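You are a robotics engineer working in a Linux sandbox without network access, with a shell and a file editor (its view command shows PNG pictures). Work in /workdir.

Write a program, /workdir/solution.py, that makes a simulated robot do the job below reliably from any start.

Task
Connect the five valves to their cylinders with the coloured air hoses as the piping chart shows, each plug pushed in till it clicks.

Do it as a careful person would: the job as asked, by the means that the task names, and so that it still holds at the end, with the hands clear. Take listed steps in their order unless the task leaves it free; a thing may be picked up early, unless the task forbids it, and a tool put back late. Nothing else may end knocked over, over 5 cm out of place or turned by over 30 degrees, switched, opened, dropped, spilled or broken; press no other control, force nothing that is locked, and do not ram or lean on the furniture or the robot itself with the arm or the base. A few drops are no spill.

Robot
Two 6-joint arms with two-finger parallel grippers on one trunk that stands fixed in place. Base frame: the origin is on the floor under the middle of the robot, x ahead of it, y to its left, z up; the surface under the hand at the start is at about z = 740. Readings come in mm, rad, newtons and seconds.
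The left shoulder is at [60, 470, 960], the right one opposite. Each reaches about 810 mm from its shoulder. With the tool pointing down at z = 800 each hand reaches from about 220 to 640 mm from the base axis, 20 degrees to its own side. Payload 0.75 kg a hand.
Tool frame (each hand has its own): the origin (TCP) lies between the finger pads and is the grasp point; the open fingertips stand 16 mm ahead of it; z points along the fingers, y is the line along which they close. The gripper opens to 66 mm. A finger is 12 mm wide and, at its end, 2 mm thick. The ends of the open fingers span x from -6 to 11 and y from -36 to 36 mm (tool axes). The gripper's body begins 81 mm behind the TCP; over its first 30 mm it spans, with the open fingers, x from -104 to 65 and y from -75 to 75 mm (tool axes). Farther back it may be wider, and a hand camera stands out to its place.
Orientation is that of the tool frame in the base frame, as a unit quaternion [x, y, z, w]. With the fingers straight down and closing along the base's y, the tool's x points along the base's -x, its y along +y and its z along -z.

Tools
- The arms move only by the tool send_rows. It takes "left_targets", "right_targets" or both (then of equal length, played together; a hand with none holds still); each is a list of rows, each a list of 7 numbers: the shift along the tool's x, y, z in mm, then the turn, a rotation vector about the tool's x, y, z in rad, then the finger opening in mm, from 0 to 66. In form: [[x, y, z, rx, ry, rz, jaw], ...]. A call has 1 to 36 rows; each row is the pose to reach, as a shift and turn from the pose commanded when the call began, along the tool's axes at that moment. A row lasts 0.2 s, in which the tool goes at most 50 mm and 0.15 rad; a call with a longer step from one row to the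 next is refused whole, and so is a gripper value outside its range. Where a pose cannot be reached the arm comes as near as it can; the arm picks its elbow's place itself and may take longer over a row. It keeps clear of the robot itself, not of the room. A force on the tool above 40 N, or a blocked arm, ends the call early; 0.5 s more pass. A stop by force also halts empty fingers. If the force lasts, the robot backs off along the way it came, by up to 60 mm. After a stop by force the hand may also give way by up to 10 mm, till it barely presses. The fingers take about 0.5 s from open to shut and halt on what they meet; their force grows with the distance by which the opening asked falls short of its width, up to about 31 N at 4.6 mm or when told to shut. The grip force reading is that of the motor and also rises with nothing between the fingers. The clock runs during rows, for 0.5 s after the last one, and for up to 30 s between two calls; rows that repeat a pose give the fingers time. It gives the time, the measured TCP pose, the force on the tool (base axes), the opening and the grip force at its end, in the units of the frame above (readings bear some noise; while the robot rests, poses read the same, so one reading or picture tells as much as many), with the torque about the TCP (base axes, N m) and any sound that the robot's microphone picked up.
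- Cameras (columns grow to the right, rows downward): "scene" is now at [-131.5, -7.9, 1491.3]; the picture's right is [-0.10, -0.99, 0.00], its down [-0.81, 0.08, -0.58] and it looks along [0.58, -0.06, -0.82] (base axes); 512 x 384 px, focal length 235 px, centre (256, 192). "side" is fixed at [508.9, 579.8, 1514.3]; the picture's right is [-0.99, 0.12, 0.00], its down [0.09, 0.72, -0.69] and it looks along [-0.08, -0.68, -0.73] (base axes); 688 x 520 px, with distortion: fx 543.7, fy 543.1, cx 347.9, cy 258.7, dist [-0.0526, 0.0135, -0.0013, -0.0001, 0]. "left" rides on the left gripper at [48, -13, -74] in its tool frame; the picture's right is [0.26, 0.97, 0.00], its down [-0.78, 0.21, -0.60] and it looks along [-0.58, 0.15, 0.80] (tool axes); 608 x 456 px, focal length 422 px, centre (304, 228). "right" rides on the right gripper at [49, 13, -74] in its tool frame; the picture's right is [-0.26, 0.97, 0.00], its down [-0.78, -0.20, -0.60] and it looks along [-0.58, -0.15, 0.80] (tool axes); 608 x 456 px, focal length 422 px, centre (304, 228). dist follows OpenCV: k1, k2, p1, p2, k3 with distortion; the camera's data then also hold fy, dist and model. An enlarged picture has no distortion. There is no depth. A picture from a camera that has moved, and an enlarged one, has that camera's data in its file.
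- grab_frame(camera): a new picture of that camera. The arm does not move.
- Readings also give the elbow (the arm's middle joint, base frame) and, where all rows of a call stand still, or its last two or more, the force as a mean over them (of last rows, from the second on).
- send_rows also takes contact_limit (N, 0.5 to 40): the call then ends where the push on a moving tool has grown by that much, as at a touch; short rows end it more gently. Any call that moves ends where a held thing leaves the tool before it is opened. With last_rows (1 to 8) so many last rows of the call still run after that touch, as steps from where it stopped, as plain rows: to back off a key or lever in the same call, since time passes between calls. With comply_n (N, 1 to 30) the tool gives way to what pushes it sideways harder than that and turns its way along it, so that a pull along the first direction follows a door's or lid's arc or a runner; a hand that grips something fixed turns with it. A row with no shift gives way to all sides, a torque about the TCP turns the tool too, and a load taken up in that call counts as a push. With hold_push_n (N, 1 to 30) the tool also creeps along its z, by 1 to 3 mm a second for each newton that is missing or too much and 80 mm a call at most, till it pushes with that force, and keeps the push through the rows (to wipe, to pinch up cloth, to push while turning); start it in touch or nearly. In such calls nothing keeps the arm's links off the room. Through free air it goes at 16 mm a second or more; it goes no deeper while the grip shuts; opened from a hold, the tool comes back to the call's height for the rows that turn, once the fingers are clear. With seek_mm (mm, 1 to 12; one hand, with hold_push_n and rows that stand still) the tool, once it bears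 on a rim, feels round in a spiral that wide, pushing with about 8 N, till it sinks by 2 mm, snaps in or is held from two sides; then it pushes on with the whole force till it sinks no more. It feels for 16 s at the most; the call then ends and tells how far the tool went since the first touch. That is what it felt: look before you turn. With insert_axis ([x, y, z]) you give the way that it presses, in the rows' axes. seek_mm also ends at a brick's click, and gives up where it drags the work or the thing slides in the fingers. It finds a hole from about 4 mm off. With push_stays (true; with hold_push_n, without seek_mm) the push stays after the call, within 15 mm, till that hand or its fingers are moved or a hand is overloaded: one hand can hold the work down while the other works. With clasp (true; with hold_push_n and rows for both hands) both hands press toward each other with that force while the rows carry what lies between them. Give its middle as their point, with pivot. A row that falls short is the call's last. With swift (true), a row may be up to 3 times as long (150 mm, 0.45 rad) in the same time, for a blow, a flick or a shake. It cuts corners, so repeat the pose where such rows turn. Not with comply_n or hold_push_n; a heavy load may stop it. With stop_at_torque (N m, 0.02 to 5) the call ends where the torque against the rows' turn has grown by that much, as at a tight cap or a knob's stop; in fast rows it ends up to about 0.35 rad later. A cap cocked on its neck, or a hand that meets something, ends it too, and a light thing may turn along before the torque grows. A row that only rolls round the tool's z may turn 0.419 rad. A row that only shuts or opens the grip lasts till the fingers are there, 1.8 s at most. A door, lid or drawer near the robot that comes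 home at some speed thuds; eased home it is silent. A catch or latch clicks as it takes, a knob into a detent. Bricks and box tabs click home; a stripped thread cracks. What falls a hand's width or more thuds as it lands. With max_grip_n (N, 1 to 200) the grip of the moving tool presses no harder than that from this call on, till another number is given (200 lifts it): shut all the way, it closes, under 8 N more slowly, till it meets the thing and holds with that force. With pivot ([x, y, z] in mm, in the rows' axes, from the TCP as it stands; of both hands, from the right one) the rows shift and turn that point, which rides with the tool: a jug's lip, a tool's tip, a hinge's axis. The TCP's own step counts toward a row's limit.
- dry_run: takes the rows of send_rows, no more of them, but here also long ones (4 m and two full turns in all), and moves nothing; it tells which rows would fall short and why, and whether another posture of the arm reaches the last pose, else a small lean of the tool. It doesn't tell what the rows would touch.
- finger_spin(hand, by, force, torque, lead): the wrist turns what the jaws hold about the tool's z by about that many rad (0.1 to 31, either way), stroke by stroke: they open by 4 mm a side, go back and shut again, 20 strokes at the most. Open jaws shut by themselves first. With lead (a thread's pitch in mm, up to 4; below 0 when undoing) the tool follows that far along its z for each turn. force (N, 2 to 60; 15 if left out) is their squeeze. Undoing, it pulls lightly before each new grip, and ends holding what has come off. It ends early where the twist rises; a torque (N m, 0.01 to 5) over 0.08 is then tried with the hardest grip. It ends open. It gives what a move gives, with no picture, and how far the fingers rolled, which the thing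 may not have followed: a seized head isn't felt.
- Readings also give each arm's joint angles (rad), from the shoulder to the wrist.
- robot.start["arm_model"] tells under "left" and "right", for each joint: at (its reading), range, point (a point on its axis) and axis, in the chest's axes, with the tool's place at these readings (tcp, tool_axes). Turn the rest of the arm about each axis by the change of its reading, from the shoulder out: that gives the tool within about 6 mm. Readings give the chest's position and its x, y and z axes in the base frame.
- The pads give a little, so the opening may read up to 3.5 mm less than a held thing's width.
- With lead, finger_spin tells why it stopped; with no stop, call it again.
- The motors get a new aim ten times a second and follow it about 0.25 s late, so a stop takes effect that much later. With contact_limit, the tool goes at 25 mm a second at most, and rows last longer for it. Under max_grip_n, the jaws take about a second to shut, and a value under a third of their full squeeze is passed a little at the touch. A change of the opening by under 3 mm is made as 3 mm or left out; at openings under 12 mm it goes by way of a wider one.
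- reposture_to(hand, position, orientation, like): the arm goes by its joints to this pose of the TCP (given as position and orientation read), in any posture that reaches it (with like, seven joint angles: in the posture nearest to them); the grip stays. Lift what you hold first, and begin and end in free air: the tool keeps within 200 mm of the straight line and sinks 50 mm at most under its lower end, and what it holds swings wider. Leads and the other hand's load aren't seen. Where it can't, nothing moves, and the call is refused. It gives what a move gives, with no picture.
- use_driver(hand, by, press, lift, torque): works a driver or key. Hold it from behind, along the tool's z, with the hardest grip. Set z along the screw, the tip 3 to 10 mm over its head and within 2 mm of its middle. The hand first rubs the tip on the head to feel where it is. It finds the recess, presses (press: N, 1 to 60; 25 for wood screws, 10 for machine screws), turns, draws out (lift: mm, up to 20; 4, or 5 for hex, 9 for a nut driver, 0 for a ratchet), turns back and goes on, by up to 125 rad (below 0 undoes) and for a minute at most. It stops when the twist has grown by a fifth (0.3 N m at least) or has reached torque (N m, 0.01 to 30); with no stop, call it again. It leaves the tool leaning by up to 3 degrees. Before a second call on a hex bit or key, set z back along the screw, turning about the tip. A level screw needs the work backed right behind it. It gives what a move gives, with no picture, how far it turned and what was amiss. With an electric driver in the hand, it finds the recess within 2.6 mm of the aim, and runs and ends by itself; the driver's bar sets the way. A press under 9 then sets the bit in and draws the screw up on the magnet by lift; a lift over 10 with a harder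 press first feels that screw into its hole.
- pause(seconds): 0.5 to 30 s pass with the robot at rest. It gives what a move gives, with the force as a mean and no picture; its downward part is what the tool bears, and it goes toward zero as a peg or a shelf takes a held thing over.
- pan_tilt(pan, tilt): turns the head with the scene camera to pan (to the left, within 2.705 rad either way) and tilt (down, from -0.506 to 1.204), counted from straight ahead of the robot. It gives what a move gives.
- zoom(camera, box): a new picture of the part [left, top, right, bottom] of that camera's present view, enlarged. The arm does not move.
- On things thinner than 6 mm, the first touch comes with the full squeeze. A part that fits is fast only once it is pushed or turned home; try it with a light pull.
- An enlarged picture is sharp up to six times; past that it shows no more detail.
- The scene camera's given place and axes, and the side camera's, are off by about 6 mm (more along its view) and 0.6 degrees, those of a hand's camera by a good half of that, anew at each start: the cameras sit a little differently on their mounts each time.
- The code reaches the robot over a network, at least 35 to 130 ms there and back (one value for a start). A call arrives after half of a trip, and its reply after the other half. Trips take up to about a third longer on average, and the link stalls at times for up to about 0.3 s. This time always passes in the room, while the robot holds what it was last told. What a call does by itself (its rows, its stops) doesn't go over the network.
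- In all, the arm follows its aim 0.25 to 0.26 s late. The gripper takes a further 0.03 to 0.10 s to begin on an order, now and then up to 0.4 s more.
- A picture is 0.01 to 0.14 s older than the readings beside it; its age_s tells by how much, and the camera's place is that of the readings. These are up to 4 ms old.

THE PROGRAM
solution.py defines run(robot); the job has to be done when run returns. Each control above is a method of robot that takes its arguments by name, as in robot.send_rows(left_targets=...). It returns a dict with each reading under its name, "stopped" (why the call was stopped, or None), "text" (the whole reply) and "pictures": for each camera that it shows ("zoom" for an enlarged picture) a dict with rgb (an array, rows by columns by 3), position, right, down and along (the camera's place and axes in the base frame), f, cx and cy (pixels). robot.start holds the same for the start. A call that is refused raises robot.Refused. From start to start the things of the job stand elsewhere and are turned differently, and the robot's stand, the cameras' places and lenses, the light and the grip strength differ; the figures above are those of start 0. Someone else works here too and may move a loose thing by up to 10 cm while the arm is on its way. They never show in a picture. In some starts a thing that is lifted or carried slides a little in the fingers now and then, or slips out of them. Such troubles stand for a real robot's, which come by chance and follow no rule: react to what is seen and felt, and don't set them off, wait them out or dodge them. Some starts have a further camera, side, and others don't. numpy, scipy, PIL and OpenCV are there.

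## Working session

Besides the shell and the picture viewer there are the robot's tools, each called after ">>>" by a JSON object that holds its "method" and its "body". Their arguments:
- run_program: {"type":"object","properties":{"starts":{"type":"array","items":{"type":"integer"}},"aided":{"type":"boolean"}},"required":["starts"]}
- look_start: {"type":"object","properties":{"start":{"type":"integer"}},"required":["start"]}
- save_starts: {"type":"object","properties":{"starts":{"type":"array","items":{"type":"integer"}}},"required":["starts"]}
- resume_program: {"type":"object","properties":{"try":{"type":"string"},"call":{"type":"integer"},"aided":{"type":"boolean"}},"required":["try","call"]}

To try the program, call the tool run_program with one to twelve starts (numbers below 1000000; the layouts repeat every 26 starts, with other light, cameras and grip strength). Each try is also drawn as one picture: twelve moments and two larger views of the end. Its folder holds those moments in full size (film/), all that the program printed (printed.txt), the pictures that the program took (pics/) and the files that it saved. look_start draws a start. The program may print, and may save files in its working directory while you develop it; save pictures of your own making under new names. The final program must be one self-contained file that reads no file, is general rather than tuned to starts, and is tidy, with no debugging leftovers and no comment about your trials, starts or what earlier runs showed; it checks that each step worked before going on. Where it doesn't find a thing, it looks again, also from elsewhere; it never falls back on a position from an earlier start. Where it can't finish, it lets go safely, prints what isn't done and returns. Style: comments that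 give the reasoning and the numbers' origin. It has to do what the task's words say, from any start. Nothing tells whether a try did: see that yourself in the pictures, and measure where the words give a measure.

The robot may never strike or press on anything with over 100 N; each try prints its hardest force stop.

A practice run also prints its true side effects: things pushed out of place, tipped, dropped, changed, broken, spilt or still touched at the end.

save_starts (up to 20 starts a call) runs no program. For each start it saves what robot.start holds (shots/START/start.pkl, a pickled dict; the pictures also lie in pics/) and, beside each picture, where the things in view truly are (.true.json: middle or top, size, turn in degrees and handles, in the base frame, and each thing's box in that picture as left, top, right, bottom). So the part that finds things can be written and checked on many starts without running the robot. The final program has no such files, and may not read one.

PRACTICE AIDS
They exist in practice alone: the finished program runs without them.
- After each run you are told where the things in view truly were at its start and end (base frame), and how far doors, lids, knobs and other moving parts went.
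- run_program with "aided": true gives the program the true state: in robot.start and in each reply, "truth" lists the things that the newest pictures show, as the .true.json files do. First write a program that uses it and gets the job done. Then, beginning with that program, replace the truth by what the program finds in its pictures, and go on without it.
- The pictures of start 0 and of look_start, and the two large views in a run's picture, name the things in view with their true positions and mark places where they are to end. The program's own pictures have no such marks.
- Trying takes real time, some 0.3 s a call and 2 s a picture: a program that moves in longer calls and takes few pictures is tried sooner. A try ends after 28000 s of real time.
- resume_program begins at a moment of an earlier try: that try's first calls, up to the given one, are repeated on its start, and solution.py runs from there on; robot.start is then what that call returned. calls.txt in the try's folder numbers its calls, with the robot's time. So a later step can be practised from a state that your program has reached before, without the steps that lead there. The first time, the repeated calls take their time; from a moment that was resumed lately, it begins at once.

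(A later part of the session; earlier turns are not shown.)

>>> {"method": "run_program", "body": {"starts": [169,148,166,158,135,142,160,164,172,171,161,152]}}

```text
start 169: the program ran to its end; ended at 1075 s after 729 calls; force stops 0; side effects: none; picture: runs/037_start169/film.png
truly, at the start (base frame, mm): red air hose middle [472.0, -160.0, 745.0]; red hose plug middle [425.0, 62.0, 748.0], turned 14.0 degrees; red hose plug middle [518.0, -382.0, 748.0], turned -171.0 degrees; blue air hose middle [288.0, 1.0, 745.0]; blue hose plug middle [296.0, 228.0, 748.0], turned -2.0 degrees; blue hose plug middle [279.0, -225.0, 748.0], turned 177.0 degrees; yellow air hose middle [469.0, -51.0, 746.0]; yellow hose plug middle [447.0, 175.0, 747.0], turned -174.0 degrees; yellow hose plug middle [482.0, -276.0, 748.0], turned -9.0 degrees; black air hose middle [333.0, -118.0, 745.0]; black hose plug middle [351.0, 108.0, 748.0], turned 175.0 degrees; black hose plug middle [315.0, -344.0, 748.0], turned 175.0 degrees; green air hose middle [401.0, -30.0, 745.0]; green hose plug middle [404.0, 196.0, 748.0], turned 179.0 degrees; green hose plug middle [398.0, -257.0, 748.0], turned 179.0 degrees
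truly, at the end (base frame, mm): red air hose middle [416.0, 134.0, 762.0]; red hose plug middle [531.0, 54.0, 780.0], turned 88.0 degrees; red hose plug middle [531.0, 205.0, 780.0], turned 90.0 degrees; blue air hose middle [421.0, -90.0, 769.0]; blue hose plug middle [531.0, -195.0, 780.0], turned -88.0 degrees; blue hose plug middle [531.0, 12.0, 780.0], turned -90.0 degrees; yellow air hose middle [417.0, 56.0, 762.0]; yellow hose plug middle [531.0, -30.0, 780.0], turned 90.0 degrees; yellow hose plug middle [531.0, 135.0, 780.0], turned 91.0 degrees; black air hose middle [427.0, -194.0, 767.0]; black hose plug middle [529.0, -325.0, 780.0], turned 88.0 degrees; black hose plug middle [531.0, -72.0, 780.0], turned 93.0 degrees; green air hose middle [417.0, -182.0, 760.0]; green hose plug middle [531.0, -260.0, 780.0], turned -79.0 degrees; green hose plug middle [531.0, -114.0, 780.0], turned -92.0 degrees; red tape gun middle [459.0, 427.0, 769.0], turned 5.0 degrees
seated 10 steps 14 cpu 69 real 1048

start 148: the program ran to its end; ended at 1198 s after 825 calls; force stops 0; side effects: blue hose a on the floor; picture: runs/037_start148/film.png
truly, at the start (base frame, mm): red air hose middle [347.0, -173.0, 748.0]; red hose plug middle [350.0, 54.0, 748.0], turned -3.0 degrees; red hose plug middle [335.0, -399.0, 748.0], turned 177.0 degrees; blue air hose middle [249.0, -19.0, 745.0]; blue hose plug middle [234.0, 207.0, 748.0], turned 4.0 degrees; blue hose plug middle [263.0, -245.0, 748.0], turned -177.0 degrees; yellow air hose middle [420.0, -188.0, 745.0]; yellow hose plug middle [420.0, 39.0, 748.0], turned 177.0 degrees; yellow hose plug middle [412.0, -413.0, 748.0], turned 174.0 degrees; black air hose middle [372.0, -116.0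, 748.0]; black hose plug middle [256.0, 78.0, 748.0], turned -139.0 degrees; black hose plug middle [459.0, -323.0, 748.0], turned 8.0 degrees; green air hose middle [309.0, -64.0, 745.0]; green hose plug middle [299.0, 163.0, 748.0], turned -179.0 degrees; green hose plug middle [323.0, -290.0, 748.0], turned 6.0 degrees
truly, at the end (base frame, mm): red air hose middle [366.0, 81.0, 762.0]; red hose plug middle [481.0, 4.0, 780.0], turned -89.0 degrees; red hose plug middle [480.0, 155.0, 780.0], turned -90.0 degrees; blue air hose middle [230.0, 119.0, 37.0]; blue hose plug middle [300.0, 332.0, 7.0], turned -19.0 degrees; blue hose plug middle [164.0, -95.0, 53.0], turned 164.0 degrees; yellow air hose middle [367.0, 9.0, 764.0]; yellow hose plug middle [481.0, -80.0, 780.0], turned -91.0 degrees; yellow hose plug middle [481.0, 85.0, 780.0], turned -90.0 degrees; black air hose middle [378.0, -243.0, 770.0]; black hose plug middle [481.0, -122.0, 780.0], turned -88.0 degrees; black hose plug middle [481.0, -375.0, 780.0], turned -89.0 degrees; green air hose middle [366.0, -233.0, 761.0]; green hose plug middle [481.0, -310.0, 780.0], turned 90.0 degrees; green hose plug middle [481.0, -164.0, 780.0], turned 90.0 degrees; red tape gun middle [409.0, 377.0, 769.0], turned 5.0 degrees
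Traceback (most recent call last):
  File "solution.py", line 2315, in run
    job.work()
    ~~~~~~~~^^
  File "solution.py", line 2172, in work
    raise Setback('no loose plug can be seen or reached')
<run_path>.Setback: no loose plug can be seen or reached

seated 8 steps 24 cpu 96 real 1324

start 166: the program ran to its end; ended at 981 s after 708 calls; force stops 0; side effects: none; picture: runs/037_start166/film.png
truly, at the start (base frame, mm): red air hose middle [425.0, -57.0, 745.0]; red hose plug middle [421.0, 169.0, 748.0], turned -180.0 degrees; red hose plug middle [430.0, -284.0, 748.0], turned -179.0 degrees; blue air hose middle [321.0, 34.0, 745.0]; blue hose plug middle [337.0, 260.0, 748.0], turned -4.0 degrees; blue hose plug middle [304.0, -192.0, 748.0], turned 175.0 degrees; yellow air hose middle [506.0, 61.0, 745.0]; yellow hose plug middle [507.0, 287.0, 748.0], turned 179.0 degrees; yellow hose plug middle [505.0, -166.0, 748.0], turned 179.0 degrees; black air hose middle [340.0, -190.0, 745.0]; black hose plug middle [342.0, 37.0, 748.0], turned 179.0 degrees; black hose plug middle [338.0, -416.0, 748.0], turned 179.0 degrees; green air hose middle [376.0, -101.0, 745.0]; green hose plug middle [366.0, 125.0, 748.0], turned -178.0 degrees; green hose plug middle [385.0, -327.0, 748.0], turned -178.0 degrees
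truly, at the end (base frame, mm): red air hose middle [417.0, 134.0, 761.0]; red hose plug middle [531.0, 54.0, 780.0], turned -88.0 degrees; red hose plug middle [531.0, 205.0, 780.0], turned -86.0 degrees; blue air hose middle [421.0, -89.0, 768.0]; blue hose plug middle [531.0, -195.0, 780.0], turned -88.0 degrees; blue hose plug middle [531.0, 12.0, 780.0], turned -91.0 degrees; yellow air hose middle [417.0, 57.0, 763.0]; yellow hose plug middle [531.0, -30.0, 780.0], turned 86.0 degrees; yellow hose plug middle [531.0, 135.0, 780.0], turned 92.0 degrees; black air hose middle [423.0, -197.0, 766.0]; black hose plug middle [531.0, -325.0, 780.0], turned 89.0 degrees; black hose plug middle [524.0, -73.0, 779.0], turned 103.0 degrees; green air hose middle [417.0, -182.0, 761.0]; green hose plug middle [531.0, -260.0, 780.0], turned 89.0 degrees; green hose plug middle [531.0, -114.0, 780.0], turned -102.0 degrees; red tape gun middle [459.0, 427.0, 769.0], turned 5.0 degrees
seated 10 steps 12 cpu 67 real 1001

start 158: the program ran to its end; ended at 1083 s after 720 calls; force stops 1, the hardest at 42 N; side effects: none; picture: runs/037_start158/film.png
truly, at the start (base frame, mm): red air hose middle [424.0, 34.0, 746.0]; red hose plug middle [473.0, 255.0, 748.0], turned 174.0 degrees; red hose plug middle [372.0, -186.0, 747.0], turned -16.0 degrees; blue air hose middle [306.0, -5.0, 745.0]; blue hose plug middle [314.0, 221.0, 748.0], turned -2.0 degrees; blue hose plug middle [298.0, -231.0, 748.0], turned 178.0 degrees; yellow air hose middle [473.0, -128.0, 745.0]; yellow hose plug middle [473.0, 98.0, 748.0], turned 180.0 degrees; yellow hose plug middle [475.0, -355.0, 748.0], turned 180.0 degrees; black air hose middle [336.0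, -93.0, 745.0]; black hose plug middle [349.0, 133.0, 748.0], turned 176.0 degrees; black hose plug middle [323.0, -319.0, 748.0], turned 176.0 degrees; green air hose middle [413.0, -23.0, 746.0]; green hose plug middle [352.0, 195.0, 747.0], turned -158.0 degrees; green hose plug middle [448.0, -246.0, 747.0], turned 4.0 degrees
truly, at the end (base frame, mm): red air hose middle [417.0, 122.0, 763.0]; red hose plug middle [531.0, 54.0, 780.0], turned 91.0 degrees; red hose plug middle [531.0, 205.0, 779.0], turned -79.0 degrees; blue air hose middle [420.0, -89.0, 767.0]; blue hose plug middle [531.0, -195.0, 780.0], turned -90.0 degrees; blue hose plug middle [530.0, 12.0, 780.0], turned -89.0 degrees; yellow air hose middle [417.0, 57.0, 764.0]; yellow hose plug middle [531.0, -30.0, 780.0], turned 82.0 degrees; yellow hose plug middle [531.0, 135.0, 780.0], turned 91.0 degrees; black air hose middle [430.0, -206.0, 766.0]; black hose plug middle [530.0, -325.0, 780.0], turned -88.0 degrees; black hose plug middle [531.0, -72.0, 780.0], turned -90.0 degrees; green air hose middle [419.0, -190.0, 758.0]; green hose plug middle [531.0, -260.0, 780.0], turned 87.0 degrees; green hose plug middle [531.0, -114.0, 780.0], turned 95.0 degrees; red tape gun middle [459.0, 427.0, 769.0], turned 5.0 degrees
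seated 10 steps 13 cpu 74 real 1065

start 135: the program ran to its end; ended at 1215 s after 836 calls; force stops 2, the hardest at 40 N; side effects: none; picture: runs/037_start135/film.png
truly, at the start (base frame, mm): red air hose middle [425.0, -186.0, 745.0]; red hose plug middle [427.0, 41.0, 748.0], turned 2.0 degrees; red hose plug middle [423.0, -412.0, 748.0], turned 179.0 degrees; blue air hose middle [341.0, -33.0, 745.0]; blue hose plug middle [352.0, 192.0, 747.0], turned 180.0 degrees; blue hose plug middle [285.0, -246.0, 748.0], turned -38.0 degrees; yellow air hose middle [462.0, -147.0, 745.0]; yellow hose plug middle [465.0, 80.0, 748.0], turned 179.0 degrees; yellow hose plug middle [459.0, -373.0, 748.0], turned 179.0 degrees; black air hose middle [345.0, -194.0, 747.0]; black hose plug middle [504.0, -59.0, 747.0], turned 115.0 degrees; black hose plug middle [284.0, -400.0, 747.0], turned -1.0 degrees; green air hose middle [409.0, -91.0, 745.0]; green hose plug middle [419.0, 135.0, 748.0], turned 177.0 degrees; green hose plug middle [400.0, -318.0, 748.0], turned 176.0 degrees
truly, at the end (base frame, mm): red air hose middle [417.0, 84.0, 762.0]; red hose plug middle [531.0, 4.0, 780.0], turned -90.0 degrees; red hose plug middle [531.0, 155.0, 780.0], turned -91.0 degrees; blue air hose middle [422.0, -137.0, 761.0]; blue hose plug middle [531.0, -245.0, 780.0], turned -33.0 degrees; blue hose plug middle [531.0, -38.0, 780.0], turned -92.0 degrees; yellow air hose middle [417.0, 7.0, 763.0]; yellow hose plug middle [531.0, -80.0, 780.0], turned -77.0 degrees; yellow hose plug middle [531.0, 85.0, 779.0], turned 95.0 degrees; black air hose middle [429.0, -245.0, 760.0]; black hose plug middle [531.0, -375.0, 780.0],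 turned 87.0 degrees; black hose plug middle [531.0, -122.0, 780.0], turned 94.0 degrees; green air hose middle [416.0, -231.0, 762.0]; green hose plug middle [531.0, -310.0, 780.0], turned -90.0 degrees; green hose plug middle [531.0, -164.0, 780.0], turned -92.0 degrees; red tape gun middle [459.0, 377.0, 769.0], turned 5.0 degrees
seated 10 steps 13 cpu 126 real 1285

start 142: the program ran to its end; ended at 1198 s after 862 calls; force stops 1, the hardest at 40 N; side effects: none; picture: runs/037_start142/film.png
truly, at the start (base frame, mm): red air hose middle [339.0, -38.0, 745.0]; red hose plug middle [300.0, 185.0, 748.0], turned -172.0 degrees; red hose plug middle [377.0, -261.0, 748.0], turned -172.0 degrees; blue air hose middle [246.0, -41.0, 745.0]; blue hose plug middle [230.0, 185.0, 748.0], turned 4.0 degrees; blue hose plug middle [262.0, -267.0, 748.0], turned -176.0 degrees; yellow air hose middle [390.0, -184.0, 745.0]; yellow hose plug middle [405.0, 42.0, 748.0], turned 176.0 degrees; yellow hose plug middle [375.0, -410.0, 748.0], turned 176.0 degrees; black air hose middle [338.0, -220.0, 745.0]; black hose plug middle [341.0, 7.0, 748.0], turned -4.0 degrees; black hose plug middle [332.0, -446.0, 747.0], turned 179.0 degrees; green air hose middle [457.0, 36.0, 745.0]; green hose plug middle [475.0, 262.0, 748.0], turned 175.0 degrees; green hose plug middle [437.0, -190.0, 748.0], turned 175.0 degrees
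truly, at the end (base frame, mm): red air hose middle [367.0, 84.0, 761.0]; red hose plug middle [481.0, 4.0, 780.0], turned -87.0 degrees; red hose plug middle [481.0, 155.0, 780.0], turned -91.0 degrees; blue air hose middle [371.0, -139.0, 766.0]; blue hose plug middle [482.0, -245.0, 780.0], turned -88.0 degrees; blue hose plug middle [481.0, -38.0, 779.0], turned -92.0 degrees; yellow air hose middle [367.0, 8.0, 762.0]; yellow hose plug middle [481.0, -80.0, 780.0], turned 89.0 degrees; yellow hose plug middle [481.0, 85.0, 780.0], turned -91.0 degrees; black air hose middle [378.0, -245.0, 766.0]; black hose plug middle [482.0, -375.0, 780.0], turned -90.0 degrees; black hose plug middle [481.0, -122.0, 780.0], turned -91.0 degrees; green air hose middle [366.0, -233.0, 760.0]; green hose plug middle [481.0, -310.0, 780.0], turned 87.0 degrees; green hose plug middle [481.0, -164.0, 780.0], turned 93.0 degrees; red tape gun middle [408.0, 377.0, 769.0], turned 5.0 degrees
seated 10 steps 12 cpu 93 real 1216

start 160: the program ran to its end; ended at 959 s after 657 calls; force stops 0; side effects: none; picture: runs/037_start160/film.png
truly, at the start (base frame, mm): red air hose middle [431.0, -139.0, 745.0]; red hose plug middle [451.0, 87.0, 748.0], turned 2.0 degrees; red hose plug middle [405.0, -363.0, 748.0], turned -10.0 degrees; blue air hose middle [261.0, -84.0, 745.0]; blue hose plug middle [258.0, 143.0, 748.0], turned 1.0 degrees; blue hose plug middle [263.0, -310.0, 748.0], turned -180.0 degrees; yellow air hose middle [388.0, -5.0, 745.0]; yellow hose plug middle [376.0, 221.0, 748.0], turned -175.0 degrees; yellow hose plug middle [377.0, -230.0, 748.0], turned 168.0 degrees; black air hose middle [302.0, -82.0, 745.0]; black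 hose plug middle [300.0, 144.0, 748.0], turned -180.0 degrees; black hose plug middle [304.0, -309.0, 748.0], turned -180.0 degrees; green air hose middle [357.0, -84.0, 745.0]; green hose plug middle [347.0, 143.0, 748.0], turned -178.0 degrees; green hose plug middle [366.0, -310.0, 748.0], turned -178.0 degrees
truly, at the end (base frame, mm): red air hose middle [367.0, 134.0, 761.0]; red hose plug middle [481.0, 54.0, 780.0], turned -88.0 degrees; red hose plug middle [481.0, 205.0, 780.0], turned 90.0 degrees; blue air hose middle [370.0, -88.0, 767.0]; blue hose plug middle [481.0, -195.0, 780.0], turned 87.0 degrees; blue hose plug middle [481.0, 12.0, 780.0], turned 92.0 degrees; yellow air hose middle [367.0, 57.0, 763.0]; yellow hose plug middle [481.0, -30.0, 780.0], turned -89.0 degrees; yellow hose plug middle [481.0, 135.0, 780.0], turned -92.0 degrees; black air hose middle [378.0, -196.0, 768.0]; black hose plug middle [482.0, -325.0, 780.0], turned 90.0 degrees; black hose plug middle [482.0, -72.0, 780.0], turned 91.0 degrees; green air hose middle [367.0, -179.0, 760.0]; green hose plug middle [482.0, -260.0, 780.0], turned 88.0 degrees; green hose plug middle [481.0, -114.0, 780.0], turned 102.0 degrees; red tape gun middle [408.0, 427.0, 769.0], turned 5.0 degrees
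seated 10 steps 12 cpu 68 real 964

start 164: the program ran to its end; ended at 1093 s after 738 calls; force stops 0; side effects: none; picture: runs/037_start164/film.png
truly, at the start (base frame, mm): red air hose middle [419.0, -170.0, 745.0]; red hose plug middle [373.0, 52.0, 748.0], turned -169.0 degrees; red hose plug middle [464.0, -392.0, 748.0], turned -169.0 degrees; blue air hose middle [255.0, -90.0, 745.0]; blue hose plug middle [256.0, 137.0, 748.0], turned 0.0 degrees; blue hose plug middle [254.0, -316.0, 748.0], turned 179.0 degrees; yellow air hose middle [464.0, -43.0, 745.0]; yellow hose plug middle [465.0, 184.0, 748.0], turned 179.0 degrees; yellow hose plug middle [463.0, -269.0, 748.0], turned 179.0 degrees; black air hose middle [346.0, -178.0, 747.0]; black hose plug middle [280.0, 38.0, 747.0], turned 15.0 degrees; black hose plug middle [408.0, -396.0, 747.0], turned -164.0 degrees; green air hose middle [355.0, -94.0, 745.0]; green hose plug middle [324.0, 127.0, 748.0], turned -161.0 degrees; green hose plug middle [317.0, -312.0, 748.0], turned -20.0 degrees
truly, at the end (base frame, mm): red air hose middle [366.0, 132.0, 765.0]; red hose plug middle [481.0, 54.0, 780.0], turned -90.0 degrees; red hose plug middle [481.0, 205.0, 780.0], turned -90.0 degrees; blue air hose middle [371.0, -88.0, 767.0]; blue hose plug middle [481.0, -195.0, 780.0], turned -85.0 degrees; blue hose plug middle [481.0, 12.0, 780.0], turned -89.0 degrees; yellow air hose middle [366.0, 56.0, 762.0]; yellow hose plug middle [481.0, -30.0, 780.0], turned 91.0 degrees; yellow hose plug middle [480.0, 135.0, 780.0], turned 92.0 degrees; black air hose middle [380.0, -194.0, 760.0]; black hose plug middle [481.0, -325.0, 780.0], turned -88.0 degrees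; black hose plug middle [481.0, -72.0, 780.0], turned -91.0 degrees; green air hose middle [366.0, -181.0, 761.0]; green hose plug middle [481.0, -260.0, 780.0], turned 87.0 degrees; green hose plug middle [481.0, -114.0, 780.0], turned 92.0 degrees; red tape gun middle [408.0, 428.0, 769.0], turned 4.0 degrees
seated 10 steps 15 cpu 74 real 1096

start 172: the program ran to its end; ended at 1060 s after 701 calls; force stops 0; side effects: none; picture: runs/037_start172/film.png
truly, at the start (base frame, mm): red air hose middle [454.0, -60.0, 745.0]; red hose plug middle [457.0, 166.0, 748.0], turned 179.0 degrees; red hose plug middle [452.0, -287.0, 748.0], turned 179.0 degrees; blue air hose middle [248.0, -163.0, 745.0]; blue hose plug middle [234.0, 63.0, 748.0], turned 4.0 degrees; blue hose plug middle [262.0, -389.0, 748.0], turned -177.0 degrees; yellow air hose middle [422.0, -141.0, 745.0]; yellow hose plug middle [401.0, 85.0, 748.0], turned -175.0 degrees; yellow hose plug middle [443.0, -366.0, 748.0], turned -175.0 degrees; black air hose middle [296.0, -94.0, 745.0]; black hose plug middle [290.0, 132.0, 748.0], turned -179.0 degrees; black hose plug middle [300.0, -321.0, 748.0], turned -179.0 degrees; green air hose middle [335.0, -150.0, 745.0]; green hose plug middle [328.0, 76.0, 748.0], turned -179.0 degrees; green hose plug middle [342.0, -377.0, 748.0], turned -179.0 degrees
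truly, at the end (base frame, mm): red air hose middle [366.0, 83.0, 761.0]; red hose plug middle [481.0, 4.0, 780.0], turned 91.0 degrees; red hose plug middle [481.0, 155.0, 779.0], turned 91.0 degrees; blue air hose middle [370.0, -138.0, 768.0]; blue hose plug middle [480.0, -245.0, 780.0], turned -46.0 degrees; blue hose plug middle [481.0, -38.0, 780.0], turned -91.0 degrees; yellow air hose middle [367.0, 8.0, 765.0]; yellow hose plug middle [481.0, -80.0, 780.0], turned 79.0 degrees; yellow hose plug middle [481.0, 85.0, 780.0], turned 91.0 degrees; black air hose middle [378.0, -245.0, 768.0]; black hose plug middle [481.0, -375.0, 780.0], turned 90.0 degrees; black hose plug middle [481.0, -122.0, 780.0], turned 91.0 degrees; green air hose middle [367.0, -232.0, 760.0]; green hose plug middle [481.0, -310.0, 780.0], turned 90.0 degrees; green hose plug middle [481.0, -164.0, 780.0], turned 92.0 degrees; red tape gun middle [409.0, 377.0, 769.0], turned 5.0 degrees
seated 10 steps 13 cpu 85 real 1054

start 171: the program ran to its end; ended at 1021 s after 698 calls; force stops 0; side effects: none; picture: runs/037_start171/film.png
truly, at the start (base frame, mm): red air hose middle [423.0, 61.0, 745.0]; red hose plug middle [409.0, 288.0, 748.0], turned 4.0 degrees; red hose plug middle [435.0, -165.0, 748.0], turned -177.0 degrees; blue air hose middle [305.0, 32.0, 745.0]; blue hose plug middle [315.0, 258.0, 748.0], turned -2.0 degrees; blue hose plug middle [295.0, -195.0, 748.0], turned 177.0 degrees; yellow air hose middle [457.0, -41.0, 744.0]; yellow hose plug middle [507.0, 177.0, 748.0], turned 159.0 degrees; yellow hose plug middle [441.0, -266.0, 748.0], turned 178.0 degrees; black air hose middle [332.0, -117.0, 745.0]; black hose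 plug middle [347.0, 109.0, 748.0], turned 176.0 degrees; black hose plug middle [318.0, -343.0, 748.0], turned 176.0 degrees; green air hose middle [459.0, 87.0, 747.0]; green hose plug middle [426.0, 311.0, 747.0], turned -172.0 degrees; green hose plug middle [503.0, -136.0, 747.0], turned 13.0 degrees
truly, at the end (base frame, mm): red air hose middle [417.0, 135.0, 761.0]; red hose plug middle [531.0, 54.0, 780.0], turned -90.0 degrees; red hose plug middle [531.0, 205.0, 780.0], turned 97.0 degrees; blue air hose middle [421.0, -89.0, 767.0]; blue hose plug middle [531.0, -195.0, 780.0], turned -88.0 degrees; blue hose plug middle [531.0, 12.0, 780.0], turned -92.0 degrees; yellow air hose middle [416.0, 56.0, 762.0]; yellow hose plug middle [531.0, -30.0, 780.0], turned -84.0 degrees; yellow hose plug middle [530.0, 135.0, 780.0], turned 92.0 degrees; black air hose middle [427.0, -196.0, 768.0]; black hose plug middle [531.0, -325.0, 780.0], turned 90.0 degrees; black hose plug middle [531.0, -72.0, 780.0], turned 94.0 degrees; green air hose middle [416.0, -183.0, 761.0]; green hose plug middle [530.0, -260.0, 780.0], turned 90.0 degrees; green hose plug middle [531.0, -114.0, 780.0], turned 90.0 degrees; red tape gun middle [459.0, 427.0, 769.0], turned 5.0 degrees
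seated 10 steps 13 cpu 62 real 998

start 161: the program ran to its end; ended at 1186 s after 803 calls; force stops 1, the hardest at 40 N; side effects: none; picture: runs/037_start161/film.png
truly, at the start (base frame, mm): red air hose middle [425.0, -186.0, 745.0]; red hose plug middle [427.0, 41.0, 748.0], turned 2.0 degrees; red hose plug middle [423.0, -412.0, 748.0], turned 179.0 degrees; blue air hose middle [341.0, -33.0, 745.0]; blue hose plug middle [352.0, 192.0, 747.0], turned 180.0 degrees; blue hose plug middle [285.0, -246.0, 748.0], turned -38.0 degrees; yellow air hose middle [462.0, -147.0, 745.0]; yellow hose plug middle [465.0, 80.0, 748.0], turned 179.0 degrees; yellow hose plug middle [459.0, -373.0, 748.0], turned 179.0 degrees; black air hose middle [345.0, -194.0, 747.0]; black hose plug middle [504.0, -59.0, 747.0], turned 115.0 degrees; black hose plug middle [284.0, -400.0, 747.0], turned -1.0 degrees; green air hose middle [409.0, -91.0, 745.0]; green hose plug middle [419.0, 135.0, 748.0], turned 177.0 degrees; green hose plug middle [400.0, -318.0, 748.0], turned 176.0 degrees
truly, at the end (base frame, mm): red air hose middle [416.0, 82.0, 762.0]; red hose plug middle [530.0, 4.0, 780.0], turned 92.0 degrees; red hose plug middle [531.0, 155.0, 780.0], turned 90.0 degrees; blue air hose middle [421.0, -137.0, 767.0]; blue hose plug middle [532.0, -245.0, 780.0], turned 90.0 degrees; yellow air hose middle [417.0, 8.0, 765.0]; yellow hose plug middle [531.0, -80.0, 780.0], turned -86.0 degrees; yellow hose plug middle [531.0, 85.0, 780.0], turned -96.0 degrees; black air hose middle [429.0, -245.0, 761.0]; black hose plug middle [531.0, -375.0, 780.0], turned 88.0 degrees; black hose plug middle [531.0, -122.0, 780.0], turned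 92.0 degrees; green air hose middle [416.0, -231.0, 762.0]; green hose plug middle [530.0, -310.0, 780.0], turned -89.0 degrees; green hose plug middle [531.0, -164.0, 780.0], turned -91.0 degrees; red tape gun middle [458.0, 378.0, 769.0], turned 5.0 degrees; brown carton back bottom flap middle [344.0, 610.0, 751.0], turned to 0.0 degrees (shut 90.0, open 0.0)
truly, parts that move: brown carton back bottom flap turns from 90 (shut) to 0 (open) degrees: 0 at the start, 0 to 0 on the way, 0 at the end
seated 10 steps 15 cpu 123 real 1245

start 152: the program ran to its end; ended at 1262 s after 896 calls; force stops 1, the hardest at 40 N; side effects: none; picture: runs/037_start152/film.png
truly, at the start (base frame, mm): red air hose middle [364.0, -206.0, 745.0]; red hose plug middle [360.0, 21.0, 748.0], turned -180.0 degrees; red hose plug middle [369.0, -432.0, 748.0], turned -180.0 degrees; blue air hose middle [267.0, -37.0, 745.0]; blue hose plug middle [279.0, 189.0, 748.0], turned -3.0 degrees; blue hose plug middle [254.0, -263.0, 748.0], turned 176.0 degrees; yellow air hose middle [414.0, -135.0, 746.0]; yellow hose plug middle [466.0, 85.0, 748.0], turned -28.0 degrees; yellow hose plug middle [383.0, -359.0, 747.0], turned 174.0 degrees; black air hose middle [284.0, -99.0, 745.0]; black hose plug middle [290.0, 127.0, 748.0], turned 178.0 degrees; black hose plug middle [277.0, -326.0, 748.0], turned 178.0 degrees; green air hose middle [428.0, 33.0, 745.0]; green hose plug middle [406.0, 258.0, 748.0], turned 7.0 degrees; green hose plug middle [449.0, -192.0, 748.0], turned 177.0 degrees; piping chart middle [712.0, -194.0, 940.0], turned -86.0 degrees
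truly, at the end (base frame, mm): red air hose middle [366.0, 83.0, 762.0]; red hose plug middle [481.0, 4.0, 780.0], turned 86.0 degrees; red hose plug middle [481.0, 155.0, 780.0], turned 93.0 degrees; blue air hose middle [371.0, -138.0, 765.0]; blue hose plug middle [482.0, -245.0, 780.0], turned -49.0 degrees; blue hose plug middle [481.0, -38.0, 780.0], turned -92.0 degrees; yellow air hose middle [367.0, 7.0, 761.0]; yellow hose plug middle [481.0, -80.0, 780.0], turned 89.0 degrees; yellow hose plug middle [481.0, 85.0, 780.0], turned 92.0 degrees; black air hose middle [378.0, -245.0, 768.0]; black hose plug middle [482.0, -375.0, 780.0], turned -90.0 degrees; black hose plug middle [481.0, -122.0, 780.0], turned -91.0 degrees; green air hose middle [367.0, -231.0, 761.0]; green hose plug middle [481.0, -310.0, 780.0], turned 90.0 degrees; green hose plug middle [482.0, -164.0, 780.0], turned 90.0 degrees; red tape gun middle [408.0, 377.0, 769.0], turned 5.0 degrees
seated 10 steps 14 cpu 87 real 1251
```

```bash
cd /workdir; ./sum.sh runs/037_start* | grep -v '^$' | grep -v "c-\?[0-9]* PLUG\( far \[[-0-9 ]*\]\)\?\( x\)\? + OK$" | cut -c1-230; grep DEPTHS runs/037_start*/dev.txt | cut -c10-120
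```

```text
== runs/037_start135
  PIN left blue [-188 271 -31] yaw 91 pitch 0 lean 20 roll 0 cost 0
44 R black D [-256 -326] -90 l40 r0 cr 0.00 c153 PLUG far [-150 -382] STOP + !PULL -21 OK
127 R black LIFT [-175 -380] -76 l40 r0 cr 0.00 c-188 PLUG x STOP + OK
317 L red A [-113 120] 91 l0 r0 cr 0.04 c225 LAY [-167 240] 91 
  PIN right green [-147 -238 -31] yaw -100 pitch 0 lean 20 roll 0 cost 1
466 L green E [-125 212] 89 l0 r0 cr 0.00 c211 LAY [-126 157] 89 
489 R green E [-141 -293] -87 l40 r0 cr 0.00 c20 PLUG far [-150 -424] x x + OK
577 R green L4 [-181 -416] -77 l40 r0 cr 0.00 c-194 PLUG x + !PULL -5 OK
641 L yellow C [-82 156] 84 l0 r0 cr 0.00 c269 LAY [-115 196] 59 
742 L yellow L2 [-179 335] 78 l40 r0 cr 0.00 c-200 PLUG + !PULL -23 OK !out {1: 2, 5: 2}
787 L yellow L2 [-11 165 0] 0 l40 r0 HOME cr 0 c0 x OK !out {5: 2}
812 R black D [-11 -42 0] 0 l40 r0 HOME cr 0 c0 x OK !out {} !out {}
== runs/037_start142
33 R green E [-53 -109] -94 l40 r24 cr 0.00 c-119 PLUG far [-150 -424] x x + !PULL -14 OK
194 R black D [-158 -368] -90 l40 r0 cr 0.00 c100 PLUG far [-150 -382] x x + OK
351 L red A [-192 257] 101 l40 r0 cr 0.00 c190 PLUG far [-130 354] x x + OK
444 L red L1 [-203 405] 84 l40 r0 cr 0.00 c-184 PLUG + !PULL -19 OK
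562 R yellow C [-176 -162] -74 l40 r0 cr 1.00 c-69 !something is in the way of a finger
585 R yellow C [-178 -164] -76 l20 r0 cr 1.00 c-57 LAY [-193 -84] -76 
660 R blue B [-239 -188] -85 l40 r-24 cr 0.00 c287 PLUG far [-150 -298] + !PULL -28 OK
720 R blue L3 [-212 -290] -88 l40 r0 cr 0.00 c-193 PLUG STOP + OK !out {0: 1, 3: 2, 6: 1}
789 L red L1 [-11 235 0] 0 l40 r0 HOME cr 0 c0 x OK !out {3: 3, 6: 2}
814 R blue B [-12 42 0] 0 l40 r0 HOME cr 0 c0 x OK !out {6: 2}
838 R green E [-11 -84 0] 0 l40 r0 HOME cr 0 c0 x OK !out {} !out {}
== runs/037_start148
33 L red A [-139 132] 94 l0 r0 cr 0.00 c176 LAY [-141 292] 94 
111 L red L1 [-216 388] 84 l40 r0 cr 0.00 c-188 PLUG x + !PULL -13 OK
231 R green L4 [-169 -427] -75 l40 r0 cr 0.00 c-200 PLUG x x + OK
314 R black D [-14 -303] -41 l40 r12 cr 0.00 c79 !it lies awkwardly
426 R yellow L2 [-78 -333] -85 l40 r0 cr 0.00 c207 PLUG far [-150 -175] x x + OK
531 R yellow C [-172 -174] -98 l40 r0 cr 1.00 c-70 !it is not where it was
543 R yellow C [-172 -72] -93 l0 r0 BARE cr 0.00 c-46 LAY [-193 47] -93 
565 L yellow C [-235 118] -163 l0 r0 back BARE cr 0.00 c-8 LAY [-168 46] -102 SWING <heard: thud, thud, thud>
590 L yellow C [-241 54] -137 l15 r0 BARE cr 0.00 c20 !it lies awkwardly
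600 L yellow C [-220 76] -138 l15 r0 BARE cr 0.00 c85 !it lies awkwardly
610 L yellow C [-197 95] -145 l0 r0 back BARE cr 0.00 c155 !the fingers shut to 0 mm
630 L yellow C [-241 58] -138 l15 r0 BARE cr 0.00 c251 !it lies awkwardly
640 L yellow C [-219 79] -138 l15 r0 BARE cr 0.00 c316 !it lies awkwardly
650 L yellow C [-196 98] -147 l0 r0 back BARE cr 0.00 c386 !the fingers shut to 0 mm
669 L yellow C [-241 60] -138 l15 r0 BARE cr 0.00 c482 !it lies awkwardly
679 L yellow C [-219 82] -140 l0 r0 back BARE cr 0.00 c553 !the fingers shut to 0 mm
697 L yellow C [-200 104] -150 l0 r0 back BARE cr 0.00 c616 !the fingers shut to 0 mm
715 L yellow C [-200 104] -151 l0 r0 back BARE cr 0.00 c746 !the fingers shut to 0 mm
736 L yellow C [-221 105] -154 l0 r0 back BARE cr 0.00 c866 LAY [-163 51] -102 SWING
== runs/037_start152
33 R yellow L2 [-107 -278] -93 l20 r0 cr 0.82 c207 LAY [-167 -278] -93  <heard: thud>
58 L yellow C [-35 148] 67 l20 r-18 cr 0.00 c51 LAY [-115 188] 67 
149 R green L4 [-157 -423] -71 l40 r0 cr 0.00 c-196 PLUG x x + !PULL -9 OK
293 L yellow L2 [-149 348] 75 l40 r0 cr 0.00 c-200 PLUG x x + OK
372 L red A [-121 84] 89 l0 r0 cr 0.00 c246 LAY [-115 124] 39 
394 L red A [-117 144] 65 l40 r-24 cr 0.00 c120 PLUG far [-130 354] + !PULL -18 OK
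460 L red L1 [-199 394] 74 l40 r0 cr 0.00 c-189 PLUG x x x + OK
562 R blue B [-248 -173] -90 l0 r-18 cr 0.76 c307 LAY [-193 -253] -90 
716 R black D [-244 -294] -94 l40 r-24 cr 0.00 c250 PLUG far [-150 -382] + !PULL -25 OK
774 R black LIFT [-180 -371] -77 l40 r0 cr 0.00 c-194 PLUG STOP + OK !out {2: 1, 5: 2}
844 R black D [-11 -42 0] 0 l40 r0 HOME cr 0 c0 x OK !out {2: 1}
869 L red A [-10 84 0] 0 l40 r0 HOME cr 0 c11 x OK !out {} !out {}
== runs/037_start158
33 R green E [-92 -216] -87 l40 r0 cr 0.00 c69 PLUG far [-150 -424] x + !PULL -32 OK
211 L red L1 [-187 408] 74 l40 r12 cr 0.00 c-175 PLUG + !PULL -11 OK
258 L yellow C [-69 126] 96 l0 r-18 cr 0.00 c167 LAY [-115 166] 71 
376 R yellow C [-63 -271] -73 l40 r0 cr 0.34 c226 !something is in the way of a finger STOP !reposture
406 R yellow C [-120 59] 87 l15 r0 BARE cr 0.00 c160 LAY [-219 99] 87 
529 R blue B [-244 -203] -89 l40 r0 cr 0.00 c271 PLUG far [-150 -298] x + !PULL -14 OK
603 R blue L3 [-198 -293] -83 l40 r0 cr 0.00 c-200 PLUG + OK !out {6: 2, 8: 1}
647 R green E [-11 -84 0] 0 l40 r0 HOME cr 0 c0 x OK !out {8: 1}
672 R green L4 [-11 -230 0] 0 l40 r0 HOME cr 0 c0 x OK !out {0: 1}
696 L red L1 [-10 235 0] 0 l40 r0 HOME cr 0 c0 x OK !out {} !out {}
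== runs/037_start160
33 L red A [-39 116] 87 l0 r36 back cr 0.00 c95 LAY [-167 236] 87 
354 R yellow C [-115 -198] -95 l20 r0 cr 0.00 c221 LAY [-111 -144] -95 
380 L yellow C [-117 302] 91 l40 r0 cr 0.00 c31 PLUG far [-150 340] + !PULL -6 OK
435 L yellow L2 [-202 320] 82 l40 r0 cr 0.00 c-199 PLUG + !PULL -23 OK
560 R blue L3 [-175 -296] -74 l40 r0 cr 0.00 c-200 PLUG + !PULL -26 OK !out {1: 1, 7: 1}
607 L yellow L2 [-11 165 0] 0 l40 r0 HOME cr 0 c0 x OK !out {7: 1}
632 R blue L3 [-11 -165 0] 0 l40 r0 HOME cr 0 c0 x OK !out {} !out {}
== runs/037_start161
  PIN left blue [-188 271 -31] yaw 91 pitch 0 lean 20 roll 0 cost 0
43 R black D [-256 -326] -90 l40 r0 cr 0.00 c155 PLUG far [-150 -382] + !PULL -12 OK
145 L green E [-122 213] 88 l0 r0 cr 0.00 c224 LAY [-123 158] 88 
167 R green E [-140 -292] -91 l40 r0 cr 0.00 c15 PLUG far [-150 -424] x x + OK
256 R green L4 [-190 -412] -81 l40 r0 cr 0.00 c-194 PLUG x + !PULL -18 OK
321 L red A [-110 120] 90 l0 r0 cr 0.21 c241 LAY [-141 240] 90 
343 L red A [-137 241] 90 l40 r-12 cr 0.00 c68 PLUG far [-130 354] STOP + !PULL -11 OK
470 L yellow C [-83 155] 83 l0 r0 cr 0.00 c264 LAY [-115 195] 58 
617 L blue B [-188 271] 89 l20 r0 cr 0.00 c306 LAY [-188 316] 89 
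641 R blue B [-173 -72] -88 l0 r0 BARE cr 0.00 c173 LAY [-219 -32] -88 
735 R blue L3 [-170 -293] -72 l40 r0 cr 0.00 c-200 PLUG + OK !out {5: 1}
779 R black D [-10 -42 0] 0 l40 r0 HOME cr 0 c0 x OK !out {} !out {}
== runs/037_start164
33 L yellow C [-25 213] 90 l0 r36 back cr 0.00 c-79 LAY [-115 213] 90 
62 L yellow C [-110 216] 98 l40 r-12 cr 0.00 c14 PLUG far [-150 340] + !PULL -10 OK
120 L yellow L2 [-164 334] 74 l40 r0 cr 0.00 c-200 PLUG x + !PULL -13 OK
281 L red A [-114 81] 104 l0 r0 cr 0.00 c120 LAY [-115 121] 54 
303 L red A [-121 134] 82 l20 r0 cr 0.00 c280 LAY [-115 54] 32 
  PIN left red [-160 -23 -31] yaw 84 pitch 0 lean 15 roll 0 BARE cost 65
396 R green L4 [-171 -416] -74 l40 r0 cr 0.00 c-200 PLUG + !PULL -13 OK
443 R red A [-76 -362] -62 l20 r0 cr 0.00 c138 LAY [-101 -313] -62 
466 L red A [-146 122] 73 l40 r-24 cr 0.15 c161 PLUG far [-130 354] x x + OK
567 L red L1 [-223 170] 133 l0 r0 back BARE cr 0.00 c-9 LAY [-170 204] 102 SWING
694 R blue L3 [-183 -291] -79 l40 r0 cr 0.00 c-200 PLUG + OK !out {} !out {}
== runs/037_start166
33 L yellow C [-34 315] 91 l0 r0 back cr 0.00 c-74 LAY [-115 315] 91 
154 L red A [-120 128] 80 l0 r0 BARE cr 0.00 c190 LAY [-193 128] 80 
176 L red A [-191 203] 95 l40 r0 cr 0.00 c74 PLUG far [-150 384] + !PULL -4 OK
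332 L yellow L2 [-168 328] 72 l40 r0 cr 0.00 c-200 PLUG x x + OK
410 R black D [-199 -386] -90 l40 r0 cr 0.00 c202 PLUG far [-150 -382] x + !PULL -71 OK
490 R black LIFT [-158 -376] -70 l40 r0 cr 0.00 c-194 PLUG x + !PULL -8 OK
555 R blue B [-237 -147] -91 l40 r0 cr 0.00 c273 PLUG far [-150 -298] x x + OK
647 R blue L3 [-214 -291] -88 l40 r0 cr 0.00 c-200 PLUG x + OK !out {} !out {}
== runs/037_start169
33 L yellow C [-93 203] 96 l20 r0 cr 0.00 c82 LAY [-115 283] 96 
165 L red A [-114 90] 103 l0 r0 cr 0.00 c131 LAY [-115 130] 53 
188 R red A [-28 -281] -61 l40 r18 cr 0.00 c76 LAY [-67 -211] -61 
216 R red A [-67 -216] -59 l40 r0 cr 0.00 c45 LAY [-95 -169] -59 
238 L red A [-98 249] 70 l40 r0 cr 0.00 c33 PLUG far [-130 354] + !PULL -13 OK
440 R black D [-221 -315] -94 l40 r0 cr 0.00 c211 PLUG far [-150 -382] x + !PULL -16 OK
511 R black LIFT [-164 -376] -72 l40 r0 cr 0.00 c-194 PLUG + !PULL -24 OK
636 R blue L3 [-203 -293] -86 l40 r0 cr 0.00 c-200 PLUG + OK !out {2: 1, 5: 1}
680 L red A [-10 84 0] 0 l40 r0 HOME cr 0 c0 x OK !out {5: 1}
705 R black D [-10 -42 0] 0 l40 r0 HOME cr 0 c0 x OK !out {} !out {}
== runs/037_start171
33 R green E [-38 -104] -78 l0 r18 cr 0.00 c123 LAY [-141 -104] -78 
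119 R green L4 [-164 -422] -73 l40 r0 cr 0.00 c-200 PLUG + !PULL -15 OK
264 L yellow C [-34 207] 73 l40 r-24 cr 0.00 c157 PLUG far [-150 340] !the plug sits badly in the fingers LAY [-33 206] 70 
305 L yellow C [-34 213] 70 l40 r-18 cr 0.00 c99 LAY [-115 213] 70 
390 L yellow L2 [-193 318] 78 l40 r0 cr 0.00 c-200 PLUG + !PULL -16 OK
436 R black D [-219 -316] -90 l40 r0 cr 0.00 c212 PLUG far [-150 -382] + !PULL -22 OK
628 R blue L3 [-205 -291] -84 l40 r0 cr 0.00 c-200 PLUG + OK !out {5: 2}
673 R black D [-11 -42 0] 0 l40 r0 HOME cr 0 c0 x OK !out {} !out {}
== runs/037_start172
33 L red A [-33 245] 92 l0 r36 back cr 0.00 c-28 LAY [-115 245] 92 
64 L red A [-110 247] 99 l20 r0 cr 0.00 c-42 LAY [-167 287] 99 
143 L red L1 [-206 401] 81 l40 r12 cr 0.00 c-188 PLUG + !PULL -17 OK
286 L yellow C [-93 163] 95 l0 r0 cr 0.00 c196 LAY [-115 203] 70 
528 R blue B [-227 -310] -85 l40 r-24 cr 0.00 c267 PLUG far [-150 -298] x + !PULL -36 OK
605 R blue L3 [-214 -288] -86 l40 r-12 cr 0.00 c-188 PLUG + !PULL -13 OK !out {0: 1, 3: 3}
651 L red L1 [-11 235 0] 0 l40 r0 HOME cr 0 c0 x OK !out {3: 3}
676 R blue B [-12 42 0] 0 l40 r0 HOME cr 0 c0 x OK !out {} !out {}
start135/dev.txt:[787 1149s] DEPTHS [-0.2 -2.3 -0.2 -0.3 -0.7 -2.4 -0.3 -0.  -0.4 -0.2]
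start135/dev.txt:[812 1183s] DEPTHS [-0.2 -0.7 -0.1 -0.3 -0.7 -2.4 -0.4 -0.1 -0.6 -0.2]
start135/dev.txt:[836 1215s] DEPTHS [-0.2 -0.6 -0.2 -0.3 -0.5 -0.7 -0.3  0.3 -0.6 -0.1]
start135/dev.txt:[836 1215s] DEPTHS [-0.2 -0.6 -0.2 -0.3 -0.5 -0.7 -0.3  0.3 -0.6 -0.1]
start142/dev.txt:[789 1098s] DEPTHS [-2.2 -0.4 -0.7 -3.3 -0.2 -0.1 -2.3 -0.3 -0.3 -0. ]
start142/dev.txt:[814 1131s] DEPTHS [-0.2 -0.4 -0.7 -3.3 -0.2 -0.1 -2.3 -0.2 -0.3 -0. ]
start142/dev.txt:[838 1165s] DEPTHS [-0.2 -0.4 -0.7 -1.  -0.3 -0.1 -2.3 -0.3 -0.3 -0. ]
start142/dev.txt:[862 1197s] DEPTHS [-0.2 -0.4 -0.7 -1.  -0.2 -0.1 -0.8 -0.3 -0.3 -0.1]
start142/dev.txt:[862 1197s] DEPTHS [-0.2 -0.4 -0.7 -1.  -0.2 -0.1 -0.8 -0.3 -0.3 -0.1]
start152/dev.txt:[844 1189s] DEPTHS [-0.2 -0.3 -2.1 -0.1 -0.4 -2.9 -0.6  0.  -0.6 -0.6]
start152/dev.txt:[869 1224s] DEPTHS [-0.3 -0.3 -2.1 -0.1 -0.2 -0.7 -0.6  0.  -0.6 -0.5]
start152/dev.txt:[896 1262s] DEPTHS [-0.2 -0.3 -0.8 -0.1 -0.4 -0.7 -0.6  0.  -0.6 -0.4]
start152/dev.txt:[896 1262s] DEPTHS [-0.2 -0.3 -0.8 -0.1 -0.4 -0.7 -0.6  0.  -0.6 -0.4]
start158/dev.txt:[647 978s] DEPTHS [-1.5 -0.4 -0.4 -1.  -0.3 -0.5 -3.1  0.1 -2.5 -1.5]
start158/dev.txt:[672 1014s] DEPTHS [-1.6 -0.4 -0.3 -1.1 -0.3 -0.6 -1.4  0.1 -2.7 -1.4]
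start158/dev.txt:[696 1049s] DEPTHS [-1.6 -0.4 -0.4 -1.1 -0.3 -0.5 -1.4  0.1 -0.4 -1.4]
start158/dev.txt:[720 1082s] DEPTHS [-0.9 -0.4 -0.4 -1.2 -0.3 -0.6 -1.4  0.1 -0.4 -1.5]
start158/dev.txt:[720 1082s] DEPTHS [-0.9 -0.4 -0.4 -1.2 -0.3 -0.6 -1.4  0.1 -0.4 -1.5]
start160/dev.txt:[607 891s] DEPTHS [-0.2 -2.2 -0.4 -0.2 -0.7 -0.3 -0.2 -2.1 -0.2 -0.1]
start160/dev.txt:[632 925s] DEPTHS [-0.3 -0.2 -0.4 -0.2 -0.8 -0.3 -0.2 -2.1 -0.2 -0.1]
start160/dev.txt:[657 959s] DEPTHS [-0.2 -0.2 -0.4 -0.3 -0.8 -0.3 -0.1 -0.3 -0.2 -0.1]
start160/dev.txt:[657 959s] DEPTHS [-0.2 -0.2 -0.4 -0.3 -0.8 -0.3 -0.1 -0.3 -0.2 -0.1]
start161/dev.txt:[779 1153s] DEPTHS [-0.1 -0.2 -1.2 -0.  -0.8 -1.4 -0.2  0.1 -0.8 -0. ]
start161/dev.txt:[803 1186s] DEPTHS [-0.1 -0.2 -1.1  0.  -0.9 -0.2 -0.2  0.1 -1.2 -0. ]
start161/dev.txt:[803 1186s] DEPTHS [-0.1 -0.2 -1.1  0.  -0.9 -0.2 -0.2  0.1 -1.2 -0. ]
start164/dev.txt:[738 1092s] DEPTHS [ 0.  -1.  -0.2  0.2 -0.9 -0.3 -0.2 -0.1 -0.3 -0.1]
start164/dev.txt:[738 1092s] DEPTHS [ 0.  -1.  -0.2  0.2 -0.9 -0.3 -0.2 -0.1 -0.3 -0.1]
start166/dev.txt:[708 981s] DEPTHS [-0.1 -0.1 -0.8  0.  -0.4  0.2 -0.3 -0.1 -0.1 -0.1]
start166/dev.txt:[708 981s] DEPTHS [-0.1 -0.1 -0.8  0.  -0.4  0.2 -0.3 -0.1 -0.1 -0.1]
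start169/dev.txt:[680 1007s] DEPTHS [-0.2 -0.1 -1.3  0.  -0.3 -1.4 -0.1 -0.1 -0.1 -0.4]
start169/dev.txt:[705 1041s] DEPTHS [-0.1 -0.1 -0.3  0.1 -0.  -1.4 -0.2 -0.1 -0.1 -0.5]
start169/dev.txt:[729 1075s] DEPTHS [-0.2 -0.1 -0.2  0.1 -0.2 -0.4 -0.1 -0.1 -0.1 -0.2]
start169/dev.txt:[729 1075s] DEPTHS [-0.2 -0.1 -0.2  0.1 -0.2 -0.4 -0.1 -0.1 -0.1 -0.2]
start171/dev.txt:[673 986s] DEPTHS [-0.2 -1.2 -0.1 -0.4 -0.4 -2.5 -0.3 -0.2 -0.2  0.1]
start171/dev.txt:[698 1020s] DEPTHS [-0.2 -1.1 -0.1 -0.4 -0.4 -0.6 -0.3 -0.2 -0.3  0.2]
start171/dev.txt:[698 1020s] DEPTHS [-0.2 -1.1 -0.1 -0.4 -0.4 -0.6 -0.3 -0.2 -0.3  0.2]
start172/dev.txt:[651 990s] DEPTHS [-2.3 -0.2 -0.  -3.7 -0.5 -0.1 -0.5 -0.7 -0.1  0.1]
start172/dev.txt:[676 1025s] DEPTHS [-0.8 -0.2 -0.  -3.7 -0.5 -0.  -0.4 -0.7 -0.2  0.1]
start172/dev.txt:[701 1060s] DEPTHS [-0.9 -0.2 -0.1 -0.5 -0.5 -0.  -0.4 -0.7 -0.3  0.1]
start172/dev.txt:[701 1060s] DEPTHS [-0.9 -0.2 -0.1 -0.5 -0.5 -0.  -0.4 -0.7 -0.3  0.1]
```

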